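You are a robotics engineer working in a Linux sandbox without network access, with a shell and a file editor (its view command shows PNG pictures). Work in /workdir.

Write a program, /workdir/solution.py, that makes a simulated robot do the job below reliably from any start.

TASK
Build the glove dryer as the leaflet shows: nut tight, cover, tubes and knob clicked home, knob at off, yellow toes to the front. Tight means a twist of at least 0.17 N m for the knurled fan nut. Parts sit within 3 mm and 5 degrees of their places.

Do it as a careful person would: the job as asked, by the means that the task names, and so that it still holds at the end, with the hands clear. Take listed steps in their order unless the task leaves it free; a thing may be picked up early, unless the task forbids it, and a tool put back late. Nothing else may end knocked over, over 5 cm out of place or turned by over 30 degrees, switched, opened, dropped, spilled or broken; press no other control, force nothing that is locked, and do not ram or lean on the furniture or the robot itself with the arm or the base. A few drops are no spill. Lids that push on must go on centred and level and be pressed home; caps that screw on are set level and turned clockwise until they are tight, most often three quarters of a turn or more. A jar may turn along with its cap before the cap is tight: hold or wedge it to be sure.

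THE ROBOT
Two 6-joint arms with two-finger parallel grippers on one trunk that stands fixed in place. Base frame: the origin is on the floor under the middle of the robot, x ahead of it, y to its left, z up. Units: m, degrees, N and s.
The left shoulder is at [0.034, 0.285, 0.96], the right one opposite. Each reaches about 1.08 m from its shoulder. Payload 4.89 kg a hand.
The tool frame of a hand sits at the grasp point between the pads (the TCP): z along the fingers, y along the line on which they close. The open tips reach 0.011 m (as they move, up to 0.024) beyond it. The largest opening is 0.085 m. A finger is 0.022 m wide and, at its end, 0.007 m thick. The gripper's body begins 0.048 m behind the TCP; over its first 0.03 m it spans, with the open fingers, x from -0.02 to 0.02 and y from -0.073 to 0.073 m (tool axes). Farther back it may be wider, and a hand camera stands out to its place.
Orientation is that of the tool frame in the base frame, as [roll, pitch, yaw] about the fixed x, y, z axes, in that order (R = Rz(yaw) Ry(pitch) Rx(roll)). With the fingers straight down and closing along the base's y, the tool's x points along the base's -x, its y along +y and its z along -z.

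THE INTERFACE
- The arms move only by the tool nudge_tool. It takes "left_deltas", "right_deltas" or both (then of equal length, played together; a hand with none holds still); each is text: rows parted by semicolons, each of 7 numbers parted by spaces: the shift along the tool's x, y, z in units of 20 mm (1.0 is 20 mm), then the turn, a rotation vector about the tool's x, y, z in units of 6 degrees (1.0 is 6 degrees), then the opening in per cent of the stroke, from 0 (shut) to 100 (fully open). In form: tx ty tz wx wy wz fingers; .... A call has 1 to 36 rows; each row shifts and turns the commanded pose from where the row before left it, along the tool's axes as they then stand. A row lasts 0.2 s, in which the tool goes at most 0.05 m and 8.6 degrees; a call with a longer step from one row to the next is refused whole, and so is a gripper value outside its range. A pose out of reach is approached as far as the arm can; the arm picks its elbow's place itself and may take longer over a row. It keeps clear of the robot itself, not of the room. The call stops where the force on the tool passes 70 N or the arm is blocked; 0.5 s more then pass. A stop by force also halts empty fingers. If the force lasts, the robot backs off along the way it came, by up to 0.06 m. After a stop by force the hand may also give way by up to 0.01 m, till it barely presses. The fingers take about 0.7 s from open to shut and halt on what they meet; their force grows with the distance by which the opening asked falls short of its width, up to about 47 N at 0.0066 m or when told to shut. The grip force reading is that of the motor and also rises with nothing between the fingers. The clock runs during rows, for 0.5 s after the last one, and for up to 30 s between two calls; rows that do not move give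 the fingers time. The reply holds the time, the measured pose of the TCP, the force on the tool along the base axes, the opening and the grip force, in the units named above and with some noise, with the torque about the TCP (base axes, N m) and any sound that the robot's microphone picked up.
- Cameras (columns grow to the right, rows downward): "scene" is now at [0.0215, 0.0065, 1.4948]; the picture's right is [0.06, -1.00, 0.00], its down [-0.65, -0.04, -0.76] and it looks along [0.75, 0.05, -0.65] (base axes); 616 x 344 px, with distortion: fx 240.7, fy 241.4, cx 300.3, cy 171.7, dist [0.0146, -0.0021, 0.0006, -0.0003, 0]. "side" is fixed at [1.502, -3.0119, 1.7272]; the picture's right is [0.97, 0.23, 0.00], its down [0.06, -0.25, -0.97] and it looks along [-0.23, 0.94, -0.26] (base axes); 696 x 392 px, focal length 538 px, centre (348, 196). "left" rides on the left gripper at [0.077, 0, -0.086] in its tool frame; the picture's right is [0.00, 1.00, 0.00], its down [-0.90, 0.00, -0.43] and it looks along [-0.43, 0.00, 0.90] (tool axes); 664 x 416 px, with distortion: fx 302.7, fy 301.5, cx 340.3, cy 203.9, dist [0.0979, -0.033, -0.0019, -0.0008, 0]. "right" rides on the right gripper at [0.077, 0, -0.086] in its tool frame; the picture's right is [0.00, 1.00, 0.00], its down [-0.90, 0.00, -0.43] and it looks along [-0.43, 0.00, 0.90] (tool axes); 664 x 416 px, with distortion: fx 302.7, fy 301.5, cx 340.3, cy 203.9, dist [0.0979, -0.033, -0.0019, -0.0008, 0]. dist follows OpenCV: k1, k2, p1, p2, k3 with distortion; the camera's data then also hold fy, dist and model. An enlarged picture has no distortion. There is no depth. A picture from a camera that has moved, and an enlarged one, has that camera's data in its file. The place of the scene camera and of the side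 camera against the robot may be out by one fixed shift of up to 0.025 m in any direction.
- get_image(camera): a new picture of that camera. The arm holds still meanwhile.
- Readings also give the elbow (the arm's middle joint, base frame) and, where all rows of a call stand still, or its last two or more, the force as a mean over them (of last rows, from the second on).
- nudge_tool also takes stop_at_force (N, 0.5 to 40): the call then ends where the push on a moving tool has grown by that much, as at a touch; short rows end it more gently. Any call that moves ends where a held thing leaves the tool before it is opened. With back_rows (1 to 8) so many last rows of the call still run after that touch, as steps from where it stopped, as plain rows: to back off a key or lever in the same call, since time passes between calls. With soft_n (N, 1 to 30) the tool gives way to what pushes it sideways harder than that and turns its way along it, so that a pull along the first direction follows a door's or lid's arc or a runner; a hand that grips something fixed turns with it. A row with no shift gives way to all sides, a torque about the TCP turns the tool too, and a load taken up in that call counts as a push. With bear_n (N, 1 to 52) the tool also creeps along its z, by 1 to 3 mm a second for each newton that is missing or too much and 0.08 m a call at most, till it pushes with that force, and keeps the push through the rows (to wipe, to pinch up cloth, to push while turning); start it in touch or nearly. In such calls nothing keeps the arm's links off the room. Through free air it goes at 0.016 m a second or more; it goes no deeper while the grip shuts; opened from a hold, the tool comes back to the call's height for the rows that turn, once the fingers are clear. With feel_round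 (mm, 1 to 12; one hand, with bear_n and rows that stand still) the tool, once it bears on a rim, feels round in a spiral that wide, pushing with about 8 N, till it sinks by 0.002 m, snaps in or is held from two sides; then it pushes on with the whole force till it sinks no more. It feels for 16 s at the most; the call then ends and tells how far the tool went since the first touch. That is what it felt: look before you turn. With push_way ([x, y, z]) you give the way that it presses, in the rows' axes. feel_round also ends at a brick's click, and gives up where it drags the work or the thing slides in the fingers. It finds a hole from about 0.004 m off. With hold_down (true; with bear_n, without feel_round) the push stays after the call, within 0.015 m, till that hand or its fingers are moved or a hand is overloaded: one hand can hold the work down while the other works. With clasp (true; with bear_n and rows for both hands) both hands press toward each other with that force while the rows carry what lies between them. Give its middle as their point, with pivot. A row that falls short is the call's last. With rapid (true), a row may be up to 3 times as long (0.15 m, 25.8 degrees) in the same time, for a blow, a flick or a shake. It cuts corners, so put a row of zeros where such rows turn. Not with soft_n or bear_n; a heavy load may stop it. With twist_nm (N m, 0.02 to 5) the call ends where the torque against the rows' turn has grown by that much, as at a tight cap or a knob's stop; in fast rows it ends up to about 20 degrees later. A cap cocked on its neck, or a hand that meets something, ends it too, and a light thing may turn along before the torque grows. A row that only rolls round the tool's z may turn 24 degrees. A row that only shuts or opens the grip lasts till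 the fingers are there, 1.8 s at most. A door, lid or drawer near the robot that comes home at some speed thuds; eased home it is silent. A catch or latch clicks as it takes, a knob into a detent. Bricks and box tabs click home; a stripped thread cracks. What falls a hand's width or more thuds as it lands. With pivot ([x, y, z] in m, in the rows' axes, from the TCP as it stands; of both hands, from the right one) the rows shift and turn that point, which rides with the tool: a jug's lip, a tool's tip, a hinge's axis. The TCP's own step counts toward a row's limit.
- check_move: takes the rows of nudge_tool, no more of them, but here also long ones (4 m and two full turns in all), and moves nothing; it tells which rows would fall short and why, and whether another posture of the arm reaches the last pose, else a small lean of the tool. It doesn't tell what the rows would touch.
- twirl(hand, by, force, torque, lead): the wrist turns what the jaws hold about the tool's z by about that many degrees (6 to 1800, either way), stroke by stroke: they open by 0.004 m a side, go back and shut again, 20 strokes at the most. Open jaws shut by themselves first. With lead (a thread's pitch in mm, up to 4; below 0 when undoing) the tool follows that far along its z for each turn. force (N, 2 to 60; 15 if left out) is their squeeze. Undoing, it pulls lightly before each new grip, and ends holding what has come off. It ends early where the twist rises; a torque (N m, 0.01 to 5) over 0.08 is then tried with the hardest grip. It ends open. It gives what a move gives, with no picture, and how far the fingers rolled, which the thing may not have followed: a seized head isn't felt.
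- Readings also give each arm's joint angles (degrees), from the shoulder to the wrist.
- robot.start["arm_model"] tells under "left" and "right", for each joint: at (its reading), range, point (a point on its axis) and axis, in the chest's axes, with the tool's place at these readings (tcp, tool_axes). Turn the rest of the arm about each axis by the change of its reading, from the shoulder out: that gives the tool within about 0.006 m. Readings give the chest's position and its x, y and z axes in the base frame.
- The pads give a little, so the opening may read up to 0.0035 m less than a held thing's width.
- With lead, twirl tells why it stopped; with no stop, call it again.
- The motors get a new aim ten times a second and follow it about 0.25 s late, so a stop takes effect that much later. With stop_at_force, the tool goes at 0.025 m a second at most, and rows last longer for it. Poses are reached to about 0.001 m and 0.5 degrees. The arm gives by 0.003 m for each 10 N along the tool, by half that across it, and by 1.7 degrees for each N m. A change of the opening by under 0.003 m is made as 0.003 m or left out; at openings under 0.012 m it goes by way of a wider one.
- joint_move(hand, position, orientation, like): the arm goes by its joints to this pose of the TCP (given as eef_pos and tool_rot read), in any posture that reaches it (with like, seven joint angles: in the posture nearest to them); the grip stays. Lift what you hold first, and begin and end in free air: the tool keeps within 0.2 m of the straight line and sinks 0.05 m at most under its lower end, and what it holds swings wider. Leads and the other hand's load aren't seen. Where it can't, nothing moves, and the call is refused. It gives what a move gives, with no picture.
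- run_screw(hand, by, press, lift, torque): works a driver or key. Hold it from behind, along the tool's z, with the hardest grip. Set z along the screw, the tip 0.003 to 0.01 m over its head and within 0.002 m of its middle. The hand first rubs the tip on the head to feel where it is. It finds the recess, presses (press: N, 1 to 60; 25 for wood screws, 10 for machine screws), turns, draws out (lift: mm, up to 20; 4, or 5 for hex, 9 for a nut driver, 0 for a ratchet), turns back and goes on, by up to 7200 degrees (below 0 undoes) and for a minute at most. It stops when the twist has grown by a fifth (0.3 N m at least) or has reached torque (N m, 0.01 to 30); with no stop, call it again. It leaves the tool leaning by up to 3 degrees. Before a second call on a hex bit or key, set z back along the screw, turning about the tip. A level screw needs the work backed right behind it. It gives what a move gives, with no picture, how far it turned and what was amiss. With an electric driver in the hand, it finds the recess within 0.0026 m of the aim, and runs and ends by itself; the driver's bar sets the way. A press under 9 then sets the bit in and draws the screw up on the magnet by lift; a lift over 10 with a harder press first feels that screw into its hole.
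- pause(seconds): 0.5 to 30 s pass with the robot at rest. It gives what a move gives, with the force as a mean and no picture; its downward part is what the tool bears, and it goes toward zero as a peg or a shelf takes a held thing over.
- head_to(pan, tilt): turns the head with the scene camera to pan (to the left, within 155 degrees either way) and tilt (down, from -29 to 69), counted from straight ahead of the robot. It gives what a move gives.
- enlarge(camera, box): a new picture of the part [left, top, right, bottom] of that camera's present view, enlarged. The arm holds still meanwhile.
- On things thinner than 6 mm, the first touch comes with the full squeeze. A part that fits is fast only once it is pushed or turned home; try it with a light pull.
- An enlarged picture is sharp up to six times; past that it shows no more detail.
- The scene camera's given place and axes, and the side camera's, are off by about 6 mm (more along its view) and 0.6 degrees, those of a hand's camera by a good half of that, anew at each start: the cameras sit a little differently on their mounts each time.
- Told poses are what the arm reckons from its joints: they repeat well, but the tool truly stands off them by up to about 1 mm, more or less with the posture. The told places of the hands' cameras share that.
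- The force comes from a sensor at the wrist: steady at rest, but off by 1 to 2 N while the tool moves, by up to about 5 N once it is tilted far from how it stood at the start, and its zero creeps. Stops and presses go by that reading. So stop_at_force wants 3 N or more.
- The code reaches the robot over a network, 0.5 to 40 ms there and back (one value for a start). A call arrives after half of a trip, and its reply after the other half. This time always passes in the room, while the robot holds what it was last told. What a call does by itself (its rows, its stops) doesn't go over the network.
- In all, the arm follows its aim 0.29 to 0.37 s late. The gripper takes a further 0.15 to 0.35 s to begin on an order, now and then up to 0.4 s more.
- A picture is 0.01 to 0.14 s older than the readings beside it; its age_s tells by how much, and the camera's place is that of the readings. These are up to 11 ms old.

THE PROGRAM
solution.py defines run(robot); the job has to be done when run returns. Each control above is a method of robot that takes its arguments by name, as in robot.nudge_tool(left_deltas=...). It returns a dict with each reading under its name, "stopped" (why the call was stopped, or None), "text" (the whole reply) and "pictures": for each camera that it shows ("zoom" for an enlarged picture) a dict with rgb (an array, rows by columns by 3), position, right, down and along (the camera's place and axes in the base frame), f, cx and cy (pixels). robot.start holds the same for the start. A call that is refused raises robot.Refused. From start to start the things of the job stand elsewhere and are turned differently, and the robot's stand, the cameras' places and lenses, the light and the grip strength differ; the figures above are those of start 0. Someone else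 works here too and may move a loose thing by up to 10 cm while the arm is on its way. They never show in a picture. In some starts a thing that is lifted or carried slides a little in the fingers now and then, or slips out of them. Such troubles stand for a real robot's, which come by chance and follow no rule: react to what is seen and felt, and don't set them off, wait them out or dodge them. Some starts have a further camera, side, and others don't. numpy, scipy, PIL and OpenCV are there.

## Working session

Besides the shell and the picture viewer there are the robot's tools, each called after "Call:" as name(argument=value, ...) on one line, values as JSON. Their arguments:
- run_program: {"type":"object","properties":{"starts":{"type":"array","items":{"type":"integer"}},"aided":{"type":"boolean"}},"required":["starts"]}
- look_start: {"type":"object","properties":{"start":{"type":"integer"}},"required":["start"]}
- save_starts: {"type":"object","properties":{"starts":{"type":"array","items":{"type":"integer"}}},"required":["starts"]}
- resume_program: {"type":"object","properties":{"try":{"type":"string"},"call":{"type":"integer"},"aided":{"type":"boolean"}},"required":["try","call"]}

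Start 0 reads:
t: 0.0
left_eef_pos: [0.5837, 0.1815, 1.0123]
left_tool_rot: [179.9, -0.1, 179.8]
left_contact_force: [0.0, 0.0, 0.0]
left_wrist_torque: [0.0, 0.0, 0.0]
left_grip_width: 0.0853
left_grasp_force: 0.1
left_joint angles: [11.0, 11.8, 0.0, 96.2, 107.9, 90.1, 10.9]
left_elbow: [0.144, 0.396, 1.3761]
right_eef_pos: [0.5293, -0.185, 1.0997]
right_tool_rot: [180.0, 0.0, 179.8]
right_contact_force: [0.0, 0.0, 0.0]
right_wrist_torque: [0.0, 0.0, 0.0]
right_grip_width: 0.0853
right_grasp_force: 0.1
right_joint angles: [11.8, 2.4, 0.0, 93.9, 96.3, 90.0, 12.0]
right_elbow: [0.0759, -0.41, 1.3853]
chest position: [0.0, -0.0, 0.9599]
chest axes: [[1.0, -0.0004, 0.0], [0.0004, 1.0, 0.0], [0.0, 0.0, 1.0]]
head pan, tilt: [3.5, 40.9]
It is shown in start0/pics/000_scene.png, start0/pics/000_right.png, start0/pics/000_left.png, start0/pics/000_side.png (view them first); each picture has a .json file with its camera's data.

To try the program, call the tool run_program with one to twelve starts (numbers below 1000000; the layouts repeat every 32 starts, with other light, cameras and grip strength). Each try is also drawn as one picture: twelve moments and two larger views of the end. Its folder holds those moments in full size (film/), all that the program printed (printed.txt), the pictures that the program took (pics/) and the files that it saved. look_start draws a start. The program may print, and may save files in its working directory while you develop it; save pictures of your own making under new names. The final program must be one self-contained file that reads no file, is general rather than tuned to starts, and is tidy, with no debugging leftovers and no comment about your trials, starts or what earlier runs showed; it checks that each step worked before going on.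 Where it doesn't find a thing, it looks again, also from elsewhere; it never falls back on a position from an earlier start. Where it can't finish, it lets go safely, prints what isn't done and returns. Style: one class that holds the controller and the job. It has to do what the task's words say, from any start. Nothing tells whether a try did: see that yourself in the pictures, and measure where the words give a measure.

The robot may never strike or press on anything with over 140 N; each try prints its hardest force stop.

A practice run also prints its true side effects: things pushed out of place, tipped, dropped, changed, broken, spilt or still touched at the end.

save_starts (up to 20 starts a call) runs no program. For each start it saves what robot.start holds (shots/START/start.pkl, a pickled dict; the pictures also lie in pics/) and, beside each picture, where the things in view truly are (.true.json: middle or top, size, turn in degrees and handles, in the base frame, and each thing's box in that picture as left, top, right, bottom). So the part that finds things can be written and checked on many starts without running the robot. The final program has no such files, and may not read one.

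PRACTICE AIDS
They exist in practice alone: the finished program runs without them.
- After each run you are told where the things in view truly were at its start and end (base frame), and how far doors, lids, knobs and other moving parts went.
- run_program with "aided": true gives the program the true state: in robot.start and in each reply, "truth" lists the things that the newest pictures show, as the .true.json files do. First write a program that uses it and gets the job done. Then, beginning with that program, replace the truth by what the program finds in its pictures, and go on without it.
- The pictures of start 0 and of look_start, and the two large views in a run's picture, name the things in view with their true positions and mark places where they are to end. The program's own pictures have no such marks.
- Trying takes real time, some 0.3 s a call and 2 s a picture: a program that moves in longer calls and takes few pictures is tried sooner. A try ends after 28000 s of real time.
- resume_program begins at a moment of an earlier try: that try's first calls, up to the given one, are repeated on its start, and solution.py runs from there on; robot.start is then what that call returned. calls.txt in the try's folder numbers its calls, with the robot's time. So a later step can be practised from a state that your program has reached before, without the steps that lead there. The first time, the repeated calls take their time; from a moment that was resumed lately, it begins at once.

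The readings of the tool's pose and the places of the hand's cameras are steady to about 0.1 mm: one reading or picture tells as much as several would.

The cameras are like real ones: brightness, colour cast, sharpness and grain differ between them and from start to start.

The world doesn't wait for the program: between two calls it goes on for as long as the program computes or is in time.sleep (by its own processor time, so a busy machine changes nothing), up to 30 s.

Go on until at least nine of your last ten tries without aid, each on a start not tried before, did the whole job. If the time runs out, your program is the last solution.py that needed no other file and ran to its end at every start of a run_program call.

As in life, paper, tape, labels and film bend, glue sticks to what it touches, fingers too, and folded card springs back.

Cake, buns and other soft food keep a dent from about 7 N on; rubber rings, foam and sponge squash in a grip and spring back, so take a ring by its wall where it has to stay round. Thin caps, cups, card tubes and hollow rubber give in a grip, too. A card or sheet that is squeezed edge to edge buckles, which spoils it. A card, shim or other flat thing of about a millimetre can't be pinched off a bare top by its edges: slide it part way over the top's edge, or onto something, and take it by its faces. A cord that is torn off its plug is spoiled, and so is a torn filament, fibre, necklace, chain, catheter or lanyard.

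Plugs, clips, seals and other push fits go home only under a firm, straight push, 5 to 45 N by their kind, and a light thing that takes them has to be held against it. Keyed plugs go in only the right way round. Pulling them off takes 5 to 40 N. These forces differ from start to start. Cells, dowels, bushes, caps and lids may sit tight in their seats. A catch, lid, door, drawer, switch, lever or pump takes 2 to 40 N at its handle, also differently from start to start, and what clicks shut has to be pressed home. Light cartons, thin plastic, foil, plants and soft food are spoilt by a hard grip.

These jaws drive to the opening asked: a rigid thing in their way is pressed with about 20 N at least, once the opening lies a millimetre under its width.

```bash
cd /workdir && ls -laR . | head -100 && cat start0/pics/*.json
```

```text
.:
total 16
drwxr-xr-x  4 agent agent 4096 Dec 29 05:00 .
drwxr-xr-x 22 root  root  4096 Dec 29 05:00 ..
drwxr-xr-x  2 agent agent 4096 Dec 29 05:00 pics
drwxr-xr-x  3 agent agent 4096 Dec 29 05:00 start0

./pics:
total 8
drwxr-xr-x 2 agent agent 4096 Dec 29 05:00 .
drwxr-xr-x 4 agent agent 4096 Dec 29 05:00 ..

./start0:
total 12
drwxr-xr-x 3 agent agent 4096 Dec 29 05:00 .
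drwxr-xr-x 4 agent agent 4096 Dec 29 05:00 ..
drwxr-xr-x 2 agent agent 4096 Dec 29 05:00 pics

./start0/pics:
total 1588
drwxr-xr-x 2 agent agent   4096 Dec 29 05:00 .
drwxr-xr-x 3 agent agent   4096 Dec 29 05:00 ..
-rw-r--r-- 1 agent agent    271 Jan  1  1970 000_left.json
-rw-r--r-- 1 agent agent 376369 Jan  1  1970 000_left.png
-rw-r--r-- 1 agent agent    276 Jan  1  1970 000_right.json
-rw-r--r-- 1 agent agent 393304 Jan  1  1970 000_right.png
-rw-r--r-- 1 agent agent    277 Jan  1  1970 000_scene.json
-rw-r--r-- 1 agent agent 356848 Jan  1  1970 000_scene.png
-rw-r--r-- 1 agent agent    194 Jan  1  1970 000_side.json
-rw-r--r-- 1 agent agent 463386 Jan  1  1970 000_side.png
{"position": [0.5064, 0.1815, 1.0985], "right": [0.0026, 1.0, 0.0012], "down": [0.9037, -0.0029, 0.4282], "along": [0.4282, 0.0, -0.9037], "f": 302.7, "cx": 340.3, "cy": 203.9, "fy": 301.5, "dist": [0.0979, -0.033, -0.0019, -0.0008, 0], "model": "radial", "age_s": 0.044}{"position": [0.4529, -0.1851, 1.1862], "right": [0.0031, 1.0, 0.0001], "down": [0.9031, -0.0029, 0.4293], "along": [0.4293, -0.0013, -0.9031], "f": 302.7, "cx": 340.3, "cy": 203.9, "fy": 301.5, "dist": [0.0979, -0.033, -0.0019, -0.0008, 0], "model": "radial", "age_s": 0.029}{"position": [0.0215, 0.0065, 1.4948], "right": [0.0602, -0.9982, 0.0], "down": [-0.6535, -0.0394, -0.7559], "along": [0.7546, 0.0455, -0.6546], "f": 240.7, "cx": 300.3, "cy": 171.7, "fy": 241.4, "dist": [0.0146, -0.0021, 0.0006, -0.0003, 0], "model": "radial", "age_s": 0.054}{"position": [1.502, -3.0119, 1.7272], "right": [0.9723, 0.2336, 0.0], "down": [0.0607, -0.2528, -0.9656], "along": [-0.2256, 0.9389, -0.26], "f": 538.5, "cx": 348.0, "cy": 196.0, "age_s": 0.07}
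```

View /workdir/start0/pics/000_scene.png

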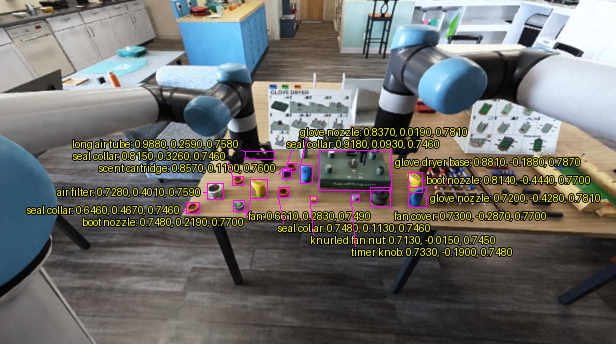

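View /workdir/start0/pics/000_right.png

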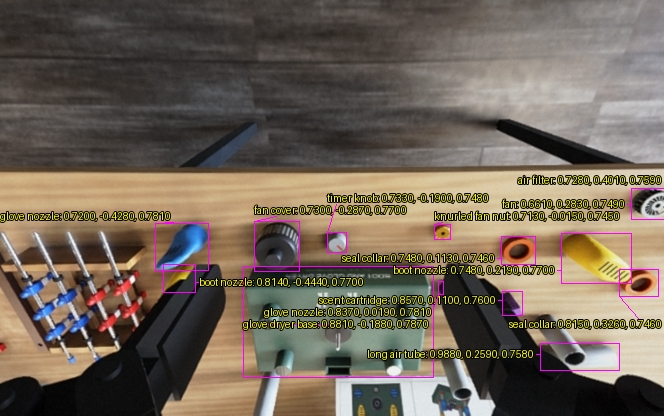

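View /workdir/start0/pics/000_left.png

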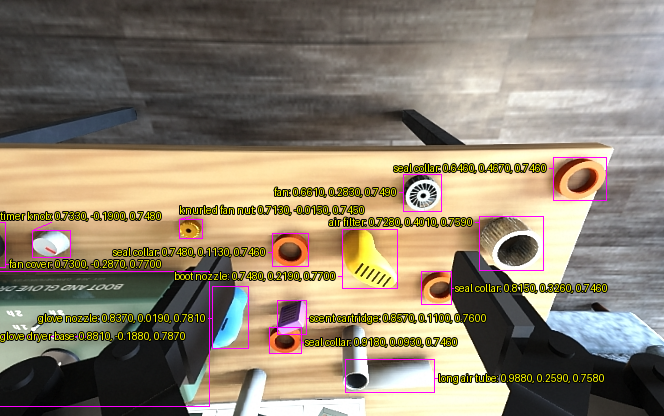

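View /workdir/start0/pics/000_side.png

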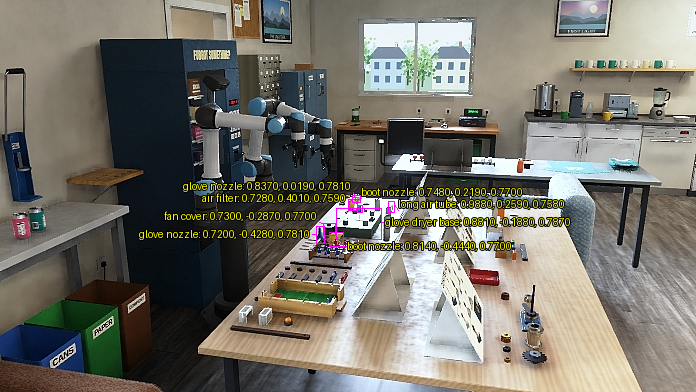

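Call:
save_starts(starts=[0,1,2,3,4,5,6,7,8,9,10,11,12,13,14,15])

```text
shots/0: start.pkl, pics/000_scene.true.json, pics/000_right.true.json, pics/000_left.true.json, pics/000_side.true.json
shots/1: start.pkl, pics/000_scene.true.json, pics/000_right.true.json, pics/000_left.true.json, pics/000_side.true.json
shots/2: start.pkl, pics/000_scene.true.json, pics/000_right.true.json, pics/000_left.true.json, pics/000_side.true.json
shots/3: start.pkl, pics/000_scene.true.json, pics/000_right.true.json, pics/000_left.true.json
shots/4: start.pkl, pics/000_scene.true.json, pics/000_right.true.json, pics/000_left.true.json, pics/000_side.true.json
shots/5: start.pkl, pics/000_scene.true.json, pics/000_right.true.json, pics/000_left.true.json, pics/000_side.true.json
shots/6: start.pkl, pics/000_scene.true.json, pics/000_right.true.json, pics/000_left.true.json, pics/000_side.true.json
shots/7: start.pkl, pics/000_scene.true.json, pics/000_right.true.json, pics/000_left.true.json, pics/000_side.true.json
shots/8: start.pkl, pics/000_scene.true.json, pics/000_right.true.json, pics/000_left.true.json
shots/9: start.pkl, pics/000_scene.true.json, pics/000_right.true.json, pics/000_left.true.json, pics/000_side.true.json
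shots/10: start.pkl, pics/000_scene.true.json, pics/000_right.true.json, pics/000_left.true.json, pics/000_side.true.json
shots/11: start.pkl, pics/000_scene.true.json, pics/000_right.true.json, pics/000_left.true.json
shots/12: start.pkl, pics/000_scene.true.json, pics/000_right.true.json, pics/000_left.true.json, pics/000_side.true.json
shots/13: start.pkl, pics/000_scene.true.json, pics/000_right.true.json, pics/000_left.true.json
shots/14: start.pkl, pics/000_scene.true.json, pics/000_right.true.json, pics/000_left.true.json, pics/000_side.true.json
shots/15: start.pkl, pics/000_scene.true.json, pics/000_right.true.json, pics/000_left.true.json, pics/000_side.true.json
```

```bash
cd /workdir && nproc && free -g && python3 -c "import numpy, scipy, cv2, PIL; print(numpy.__version__, scipy.__version__, cv2.__version__, PIL.__version__)"; python3 --version; pip list 2>/dev/null | head -50
```

```text
2
               total        used        free      shared  buff/cache   available
Mem:               3           0           3           0           0           3
Swap:              0           0           0
2.3.5 1.16.1 4.12.0 12.3.0
Python 3.13.15
```

```bash
cd /workdir && ls -R shots/0; for c in scene right left side; do echo == $c; cat shots/0/pics/000_$c.true.json; echo; done; python3 -c "
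import pickle
d=pickle.load(open('shots/0/start.pkl','rb'))
for k,v in d.items():
    if k=='pictures':
        for c,p in v.items(): print(c,{a:(b.shape if hasattr(b,'shape') and b.ndim==3 else b) for a,b in p.items()})
    else: print(k,repr(v))
"
```

```text
shots/0:
pics
start.pkl

shots/0/pics:
000_left.json
000_left.png
000_left.true.json
000_right.json
000_right.png
000_right.true.json
000_scene.json
000_scene.png
000_scene.true.json
000_side.json
000_side.png
000_side.true.json
== scene
{"time_s": 0.0, "things": [{"name": "glove dryer base", "centre": [0.881, -0.188, 0.787], "size": [0.3, 0.2, 0.094], "yaw": -90.0, "tilt": 0, "foot_top_z": [0.74, 0.834], "box": [319, 150, 391, 190]}, {"name": "fan", "centre": [0.661, 0.283, 0.749], "size": [0.042, 0.04, 0.018], "yaw": -28.0, "tilt": 0, "foot_top_z": [0.74, 0.758], "box": [233, 200, 244, 211]}, {"name": "air filter", "centre": [0.728, 0.401, 0.759], "size": [0.058, 0.058, 0.038], "yaw": 95.0, "tilt": 0, "foot_top_z": [0.74, 0.778], "box": [207, 183, 223, 199]}, {"name": "scent cartridge", "centre": [0.857, 0.11, 0.76], "size": [0.036, 0.016, 0.04], "yaw": -65.0, "tilt": 0, "foot_top_z": [0.74, 0.78], "box": [282, 168, 291, 178]}, {"name": "seal collar", "centre": [0.646, 0.467, 0.746], "size": [0.048, 0.048, 0.012], "yaw": -117.0, "tilt": 0, "foot_top_z": [0.74, 0.752], "box": [186, 202, 199, 213]}, {"name": "boot nozzle", "centre": [0.748, 0.219, 0.77], "size": [0.044, 0.074, 0.06], "yaw": 150.0, "tilt": 0, "foot_top_z": [0.74, 0.8], "box": [250, 179, 267, 198]}, {"name": "seal collar", "centre": [0.918, 0.093, 0.746], "size": [0.048, 0.048, 0.012], "yaw": 14.0, "tilt": 0, "foot_top_z": [0.74, 0.752], "box": [287, 163, 296, 171]}, {"name": "boot nozzle", "centre": [0.814, -0.444, 0.77], "size": [0.044, 0.074, 0.06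], "yaw": 122.0, "tilt": 0, "foot_top_z": [0.74, 0.8], "box": [408, 172, 422, 192]}, {"name": "seal collar", "centre": [0.748, 0.113, 0.746], "size": [0.048, 0.048, 0.012], "yaw": 139.0, "tilt": 0, "foot_top_z": [0.74, 0.752], "box": [278, 187, 289, 197]}, {"name": "glove nozzle", "centre": [0.837, 0.019, 0.781], "size": [0.054, 0.044, 0.083], "yaw": 79.0, "tilt": 0, "foot_top_z": [0.74, 0.823], "box": [300, 165, 312, 183]}, {"name": "seal collar", "centre": [0.815, 0.326, 0.746], "size": [0.048, 0.048, 0.012], "yaw": -125.0, "tilt": 0, "foot_top_z": [0.74, 0.752], "box": [232, 176, 243, 185]}, {"name": "glove nozzle", "centre": [0.72, -0.428, 0.781], "size": [0.054, 0.044, 0.083], "yaw": -69.0, "tilt": 0, "foot_top_z": [0.74, 0.823], "box": [408, 187, 426, 207]}, {"name": "knurled fan nut", "centre": [0.713, -0.015, 0.745], "size": [0.025, 0.024, 0.011], "yaw": 147.0, "tilt": 0, "foot_top_z": [0.74, 0.751], "box": [310, 196, 316, 203]}, {"name": "fan cover", "centre": [0.73, -0.287, 0.77], "size": [0.067, 0.066, 0.061], "yaw": -179.0, "tilt": 0, "foot_top_z": [0.74, 0.801], "box": [370, 187, 390, 206]}, {"name": "timer knob", "centre": [0.733, -0.19, 0.748], "size": [0.031, 0.029, 0.016], "yaw": -44.0, "tilt": 0, "foot_top_z": [0.74, 0.756], "box": [351, 194, 359, 201]}, {"name": "long air tube", "centre": [0.988, 0.259, 0.758], "size": [0.036, 0.036, 0.14], "yaw": -174.0, "tilt": 90, "foot_top_z": [0.74, 0.776], "box": [245, 151, 274, 159]}]}
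== right
{"time_s": 0.0, "things": [{"name": "glove dryer base", "centre": [0.881, -0.188, 0.787], "size": [0.3, 0.2, 0.094], "yaw": -90.0, "tilt": 0, "foot_top_z": [0.74, 0.834], "box": [243, 266, 433, 377]}, {"name": "fan", "centre": [0.661, 0.283, 0.749], "size": [0.042, 0.04, 0.018], "yaw": -28.0, "tilt": 0, "foot_top_z": [0.74, 0.758], "box": [631, 188, 675, 219]}, {"name": "air filter", "centre": [0.728, 0.401, 0.759], "size": [0.058, 0.058, 0.038], "yaw": 95.0, "tilt": 0, "foot_top_z": [0.74, 0.778], "box": [685, 230, 695, 254]}, {"name": "scent cartridge", "centre": [0.857, 0.11, 0.76], "size": [0.036, 0.016, 0.04], "yaw": -65.0, "tilt": 0, "foot_top_z": [0.74, 0.78], "box": [502, 291, 522, 315]}, {"name": "seal collar", "centre": [0.646, 0.467, 0.746], "size": [0.048, 0.048, 0.012], "yaw": -117.0, "tilt": 0, "foot_top_z": [0.74, 0.752]}, {"name": "boot nozzle", "centre": [0.748, 0.219, 0.77], "size": [0.044, 0.074, 0.06], "yaw": 150.0, "tilt": 0, "foot_top_z": [0.74, 0.8], "box": [561, 233, 631, 283]}, {"name": "seal collar", "centre": [0.918, 0.093, 0.746], "size": [0.048, 0.048, 0.012], "yaw": 14.0, "tilt": 0, "foot_top_z": [0.74, 0.752]}, {"name": "boot nozzle", "centre": [0.814, -0.444, 0.77], "size": [0.044, 0.074, 0.06], "yaw": 122.0, "tilt": 0, "foot_top_z": [0.74, 0.8], "box": [163, 264, 195, 292]}, {"name": "seal collar", "centre": [0.748, 0.113, 0.746], "size": [0.048, 0.048, 0.012], "yaw": 139.0, "tilt": 0, "foot_top_z": [0.74, 0.752], "box": [501, 236, 535, 264]}, {"name": "glove nozzle", "centre": [0.837, 0.019, 0.781], "size": [0.054, 0.044, 0.083], "yaw": 79.0, "tilt": 0, "foot_top_z": [0.74, 0.823], "box": [438, 281, 443, 294]}, {"name": "seal collar", "centre": [0.815, 0.326, 0.746], "size": [0.048, 0.048, 0.012], "yaw": -125.0, "tilt": 0, "foot_top_z":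 [0.74, 0.752], "box": [619, 269, 658, 296]}, {"name": "glove nozzle", "centre": [0.72, -0.428, 0.781], "size": [0.054, 0.044, 0.083], "yaw": -69.0, "tilt": 0, "foot_top_z": [0.74, 0.823], "box": [155, 223, 208, 270]}, {"name": "knurled fan nut", "centre": [0.713, -0.015, 0.745], "size": [0.025, 0.024, 0.011], "yaw": 147.0, "tilt": 0, "foot_top_z": [0.74, 0.751], "box": [434, 224, 450, 239]}, {"name": "fan cover", "centre": [0.73, -0.287, 0.77], "size": [0.067, 0.066, 0.061], "yaw": -179.0, "tilt": 0, "foot_top_z": [0.74, 0.801], "box": [254, 221, 299, 271]}, {"name": "timer knob", "centre": [0.733, -0.19, 0.748], "size": [0.031, 0.029, 0.016], "yaw": -44.0, "tilt": 0, "foot_top_z": [0.74, 0.756], "box": [327, 232, 346, 252]}, {"name": "long air tube", "centre": [0.988, 0.259, 0.758], "size": [0.036, 0.036, 0.14], "yaw": -174.0, "tilt": 90, "foot_top_z": [0.74, 0.776], "box": [540, 343, 619, 370]}]}
== left
{"time_s": 0.0, "things": [{"name": "glove dryer base", "centre": [0.881, -0.188, 0.787], "size": [0.3, 0.2, 0.094], "yaw": -90.0, "tilt": 0, "foot_top_z": [0.74, 0.834], "box": [-16, 271, 209, 406]}, {"name": "fan", "centre": [0.661, 0.283, 0.749], "size": [0.042, 0.04, 0.018], "yaw": -28.0, "tilt": 0, "foot_top_z": [0.74, 0.758], "box": [403, 174, 441, 211]}, {"name": "air filter", "centre": [0.728, 0.401, 0.759], "size": [0.058, 0.058, 0.038], "yaw": 95.0, "tilt": 0, "foot_top_z": [0.74, 0.778], "box": [479, 216, 543, 270]}, {"name": "scent cartridge", "centre": [0.857, 0.11, 0.76], "size": [0.036, 0.016, 0.04], "yaw": -65.0, "tilt": 0, "foot_top_z": [0.74, 0.78], "box": [277, 300, 306, 334]}, {"name": "seal collar", "centre": [0.646, 0.467, 0.746], "size": [0.048, 0.048, 0.012], "yaw": -117.0, "tilt": 0, "foot_top_z": [0.74, 0.752], "box": [553, 157, 606, 200]}, {"name":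 "boot nozzle", "centre": [0.748, 0.219, 0.77], "size": [0.044, 0.074, 0.06], "yaw": 150.0, "tilt": 0, "foot_top_z": [0.74, 0.8], "box": [342, 229, 397, 288]}, {"name": "seal collar", "centre": [0.918, 0.093, 0.746], "size": [0.048, 0.048, 0.012], "yaw": 14.0, "tilt": 0, "foot_top_z": [0.74, 0.752], "box": [269, 327, 301, 353]}, {"name": "boot nozzle", "centre": [0.814, -0.444, 0.77], "size": [0.044, 0.074, 0.06], "yaw": 122.0, "tilt": 0, "foot_top_z": [0.74, 0.8]}, {"name": "seal collar", "centre": [0.748, 0.113, 0.746], "size": [0.048, 0.048, 0.012], "yaw": 139.0, "tilt": 0, "foot_top_z": [0.74, 0.752], "box": [272, 233, 308, 266]}, {"name": "glove nozzle", "centre": [0.837, 0.019, 0.781], "size": [0.054, 0.044, 0.083], "yaw": 79.0, "tilt": 0, "foot_top_z": [0.74, 0.823], "box": [212, 286, 248, 348]}, {"name": "seal collar", "centre": [0.815, 0.326, 0.746], "size": [0.048, 0.048, 0.012], "yaw": -125.0, "tilt": 0, "foot_top_z": [0.74, 0.752], "box": [421, 271, 451, 304]}, {"name": "glove nozzle", "centre": [0.72, -0.428, 0.781], "size": [0.054, 0.044, 0.083], "yaw": -69.0, "tilt": 0, "foot_top_z": [0.74, 0.823]}, {"name": "knurled fan nut", "centre": [0.713, -0.015, 0.745], "size": [0.025, 0.024, 0.011], "yaw": 147.0, "tilt": 0, "foot_top_z": [0.74, 0.751], "box": [179, 219, 202, 238]}, {"name": "fan cover", "centre": [0.73, -0.287, 0.77], "size": [0.067, 0.066, 0.061], "yaw": -179.0, "tilt": 0, "foot_top_z": [0.74, 0.801], "box": [-16, 222, 5, 267]}, {"name": "timer knob", "centre": [0.733, -0.19, 0.748], "size": [0.031, 0.029, 0.016], "yaw": -44.0, "tilt": 0, "foot_top_z": [0.74, 0.756], "box": [32, 230, 70, 257]}, {"name": "long air tube", "centre": [0.988, 0.259, 0.758], "size": [0.036, 0.036, 0.14], "yaw": -174.0, "tilt": 90, "foot_top_z": [0.74, 0.776], "box": [345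, 359, 434, 392]}]}
== side
{"time_s": 0.0, "things": [{"name": "glove dryer base", "centre": [0.881, -0.188, 0.787], "size": [0.3, 0.2, 0.094], "yaw": -90.0, "tilt": 0, "foot_top_z": [0.74, 0.834], "box": [336, 208, 381, 239]}, {"name": "fan", "centre": [0.661, 0.283, 0.749], "size": [0.042, 0.04, 0.018], "yaw": -28.0, "tilt": 0, "foot_top_z": [0.74, 0.758]}, {"name": "air filter", "centre": [0.728, 0.401, 0.759], "size": [0.058, 0.058, 0.038], "yaw": 95.0, "tilt": 0, "foot_top_z": [0.74, 0.778], "box": [352, 195, 360, 202]}, {"name": "scent cartridge", "centre": [0.857, 0.11, 0.76], "size": [0.036, 0.016, 0.04], "yaw": -65.0, "tilt": 0, "foot_top_z": [0.74, 0.78]}, {"name": "seal collar", "centre": [0.646, 0.467, 0.746], "size": [0.048, 0.048, 0.012], "yaw": -117.0, "tilt": 0, "foot_top_z": [0.74, 0.752]}, {"name": "boot nozzle", "centre": [0.748, 0.219, 0.77], "size": [0.044, 0.074, 0.06], "yaw": 150.0, "tilt": 0, "foot_top_z": [0.74, 0.8], "box": [348, 199, 357, 210]}, {"name": "seal collar", "centre": [0.918, 0.093, 0.746], "size": [0.048, 0.048, 0.012], "yaw": 14.0, "tilt": 0, "foot_top_z": [0.74, 0.752]}, {"name": "boot nozzle", "centre": [0.814, -0.444, 0.77], "size": [0.044, 0.074, 0.06], "yaw": 122.0, "tilt": 0, "foot_top_z": [0.74, 0.8], "box": [329, 232, 343, 246]}, {"name": "seal collar", "centre": [0.748, 0.113, 0.746], "size": [0.048, 0.048, 0.012], "yaw": 139.0, "tilt": 0, "foot_top_z": [0.74, 0.752]}, {"name": "glove nozzle", "centre": [0.837, 0.019, 0.781], "size": [0.054, 0.044, 0.083], "yaw": 79.0, "tilt": 0, "foot_top_z": [0.74, 0.823], "box": [357, 205, 362, 212]}, {"name": "seal collar", "centre": [0.815, 0.326, 0.746], "size": [0.048, 0.048, 0.012], "yaw": -125.0, "tilt": 0, "foot_top_z": [0.74, 0.752]}, {"name": "glove nozzle", "centre": [0.72, -0.428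, 0.781], "size": [0.054, 0.044, 0.083], "yaw": -69.0, "tilt": 0, "foot_top_z": [0.74, 0.823], "box": [316, 226, 324, 243]}, {"name": "knurled fan nut", "centre": [0.713, -0.015, 0.745], "size": [0.025, 0.024, 0.011], "yaw": 147.0, "tilt": 0, "foot_top_z": [0.74, 0.751]}, {"name": "fan cover", "centre": [0.73, -0.287, 0.77], "size": [0.067, 0.066, 0.061], "yaw": -179.0, "tilt": 0, "foot_top_z": [0.74, 0.801], "box": [323, 223, 335, 235]}, {"name": "timer knob", "centre": [0.733, -0.19, 0.748], "size": [0.031, 0.029, 0.016], "yaw": -44.0, "tilt": 0, "foot_top_z": [0.74, 0.756]}, {"name": "long air tube", "centre": [0.988, 0.259, 0.758], "size": [0.036, 0.036, 0.14], "yaw": -174.0, "tilt": 90, "foot_top_z": [0.74, 0.776], "box": [388, 201, 394, 212]}]}
stopped None
text 't: 0.0\nleft_eef_pos: [0.5837, 0.1815, 1.0123]\nleft_tool_rot: [179.9, -0.1, 179.8]\nleft_contact_force: [0.0, 0.0, 0.0]\nleft_wrist_torque: [0.0, 0.0, 0.0]\nleft_grip_width: 0.0853\nleft_grasp_force: 0.1\nleft_joint angles: [11.0, 11.8, 0.0, 96.2, 107.9, 90.1, 10.9]\nleft_elbow: [0.144, 0.396, 1.3761]\nright_eef_pos: [0.5293, -0.185, 1.0997]\nright_tool_rot: [180.0, 0.0, 179.8]\nright_contact_force: [0.0, 0.0, 0.0]\nright_wrist_torque: [0.0, 0.0, 0.0]\nright_grip_width: 0.0853\nright_grasp_force: 0.1\nright_joint angles: [11.8, 2.4, 0.0, 93.9, 96.3, 90.0, 12.0]\nright_elbow: [0.0759, -0.41, 1.3853]\nchest position: [0.0, -0.0, 0.9599]\nchest axes: [[1.0, -0.0004, 0.0], [0.0004, 1.0, 0.0], [0.0, 0.0, 1.0]]\nhead pan, tilt: [3.5, 40.9]'
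t 0.0
left_eef_pos [0.5837, 0.1815, 1.0123]
left_tool_rot [179.9, -0.1, 179.8]
left_contact_force [0.0, 0.0, 0.0]
left_wrist_torque [0.0, 0.0, 0.0]
left_grip_width 0.0853
left_grasp_force 0.1
left_joint angles [11.0, 11.8, 0.0, 96.2, 107.9, 90.1, 10.9]
left_elbow [0.144, 0.396, 1.3761]
right_eef_pos [0.5293, -0.185, 1.0997]
right_tool_rot [180.0, 0.0, 179.8]
right_contact_force [0.0, 0.0, 0.0]
right_wrist_torque [0.0, 0.0, 0.0]
right_grip_width 0.0853
right_grasp_force 0.1
right_joint angles [11.8, 2.4, 0.0, 93.9, 96.3, 90.0, 12.0]
right_elbow [0.0759, -0.41, 1.3853]
chest position [0.0, -0.0, 0.9599]
chest axes [[1.0, -0.0004, 0.0], [0.0004, 1.0, 0.0], [0.0, 0.0, 1.0]]
head pan, tilt [3.5, 40.9]
scene {'position': array([0.0215, 0.0065, 1.4948]), 'right': array([ 0.0602, -0.9982,  0.    ]), 'down': array([-0.6535, -0.0394, -0.7559]), 'along': array([ 0.7546,  0.0455, -0.6546]), 'f': 240.7, 'cx': 300.3, 'cy': 171.7, 'fy': 241.4, 'dist': array([ 0.0146, -0.0021,  0.0006, -0.0003,  0.    ]), 'model': 'radial', 'age_s': 0.054, 'rgb': (344, 616, 3)}
right {'position': array([ 0.4529, -0.1851,  1.1862]), 'right': array([3.1e-03, 1.0e+00, 1.0e-04]), 'down': array([ 0.9031, -0.0029,  0.4293]), 'along': array([ 0.4293, -0.0013, -0.9031]), 'f': 302.7, 'cx': 340.3, 'cy': 203.9, 'fy': 301.5, 'dist': array([ 0.0979, -0.033 , -0.0019, -0.0008,  0.    ]), 'model': 'radial', 'age_s': 0.029, 'rgb': (416, 664, 3)}
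left {'position': array([0.5064, 0.1815, 1.0985]), 'right': array([0.0026, 1.    , 0.0012]), 'down': array([ 0.9037, -0.0029,  0.4282]), 'along': array([ 0.4282,  0.    , -0.9037]), 'f': 302.7, 'cx': 340.3, 'cy': 203.9, 'fy': 301.5, 'dist': array([ 0.0979, -0.033 , -0.0019, -0.0008,  0.    ]), 'model': 'radial', 'age_s': 0.044, 'rgb': (416, 664, 3)}
side {'position': array([ 1.502 , -3.0119,  1.7272]), 'right': array([0.9723, 0.2336, 0.    ]), 'down': array([ 0.0607, -0.2528, -0.9656]), 'along': array([-0.2256,  0.9389, -0.26  ]), 'f': 538.5, 'cx': 348.0, 'cy': 196.0, 'age_s': 0.07, 'rgb': (392, 696, 3)}
arm_model {'left': {'at': [11.04, 11.85, 0.0, 96.2, 107.95, 90.08, 10.89], 'range': [[-170.0, 170.0], [-95.0, 112.0], [0.0, 0.0], [2.0, 164.0], [-66.0, 273.0], [-170.0, 170.0], [-175.0, 175.0]], 'point': [[0.06, 0.42, 0.0], [0.0336, 0.2846, 0.0], [0.0336, 0.2846, 0.0], [0.1443, 0.3964, 0.4159], [0.5101, 0.3251, 0.2945], [0.4858, 0.2004, 0.2945], [0.5838, 0.1814, 0.1943]], 'axis': [[0.0, 0.0, -1.0], [0.1915, 0.9815, 0.0], [0.0, 0.0, 0.0], [0.1915, 0.9815, 0.0], [-0.1915, -0.9815, 0.0], [0.9815, -0.1915, -0.0017], [0.0015, -0.0016, 1.0]], 'slides': [False, False, False, False, False, False, False], 'tcp': [0.5836, 0.1817, 0.0523], 'tool_axes': [[-1.0, 0.0026, 0.0015], [0.0026, 1.0, 0.0016], [-0.0015, 0.0016, -1.0]]}, 'right': {'at': [11.81, 2.4, 0.0, 93.88, 96.29, 89.97, 12.0], 'range': [[-170.0, 170.0], [-95.0, 112.0], [0.0, 0.0], [2.0, 164.0], [-66.0, 273.0], [-170.0, 170.0], [-175.0, 175.0]], 'point': [[0.06, -0.42, 0.0], [0.0318, -0.2849, 0.0], [0.0318, -0.2849, 0.0], [0.076, -0.4095, 0.4246], [0.4574, -0.3298, 0.3817], [0.4314, -0.2054, 0.3817], [0.5293, -0.1849, 0.2817]], 'axis': [[0.0, 0.0, 1.0], [-0.2047, 0.9788, 0.0], [0.0, 0.0, 0.0], [-0.2047, 0.9788, 0.0], [0.2047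, -0.9788, 0.0], [-0.9788, -0.2047, 0.0], [-0.0001, 0.0005, -1.0]], 'slides': [False, False, False, False, False, False, False], 'tcp': [0.5293, -0.1848, 0.1396], 'tool_axes': [[-1.0, 0.0034, 0.0001], [0.0034, 1.0, 0.0005], [-0.0001, 0.0005, -1.0]]}}
```

Call:
save_starts(starts=[16,17,18,19,20,21,22,23,24,25,26,27,28,29,30,31])

```text
shots/16: start.pkl, pics/000_scene.true.json, pics/000_right.true.json, pics/000_left.true.json, pics/000_side.true.json
shots/17: start.pkl, pics/000_scene.true.json, pics/000_right.true.json, pics/000_left.true.json, pics/000_side.true.json
shots/18: start.pkl, pics/000_scene.true.json, pics/000_right.true.json, pics/000_left.true.json, pics/000_side.true.json
shots/19: start.pkl, pics/000_scene.true.json, pics/000_right.true.json, pics/000_left.true.json, pics/000_side.true.json
shots/20: start.pkl, pics/000_scene.true.json, pics/000_right.true.json, pics/000_left.true.json, pics/000_side.true.json
shots/21: start.pkl, pics/000_scene.true.json, pics/000_right.true.json, pics/000_left.true.json, pics/000_side.true.json
shots/22: start.pkl, pics/000_scene.true.json, pics/000_right.true.json, pics/000_left.true.json, pics/000_side.true.json
shots/23: start.pkl, pics/000_scene.true.json, pics/000_right.true.json, pics/000_left.true.json, pics/000_side.true.json
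shots/24: start.pkl, pics/000_scene.true.json, pics/000_right.true.json, pics/000_left.true.json, pics/000_side.true.json
shots/25: start.pkl, pics/000_scene.true.json, pics/000_right.true.json, pics/000_left.true.json, pics/000_side.true.json
shots/26: start.pkl, pics/000_scene.true.json, pics/000_right.true.json, pics/000_left.true.json, pics/000_side.true.json
shots/27: start.pkl, pics/000_scene.true.json, pics/000_right.true.json, pics/000_left.true.json, pics/000_side.true.json
shots/28: start.pkl, pics/000_scene.true.json, pics/000_right.true.json, pics/000_left.true.json, pics/000_side.true.json
shots/29: start.pkl, pics/000_scene.true.json, pics/000_right.true.json, pics/000_left.true.json, pics/000_side.true.json
shots/30: start.pkl, pics/000_scene.true.json, pics/000_right.true.json, pics/000_left.true.json, pics/000_side.true.json
shots/31: start.pkl, pics/000_scene.true.json, pics/000_right.true.json, pics/000_left.true.json, pics/000_side.true.json
```

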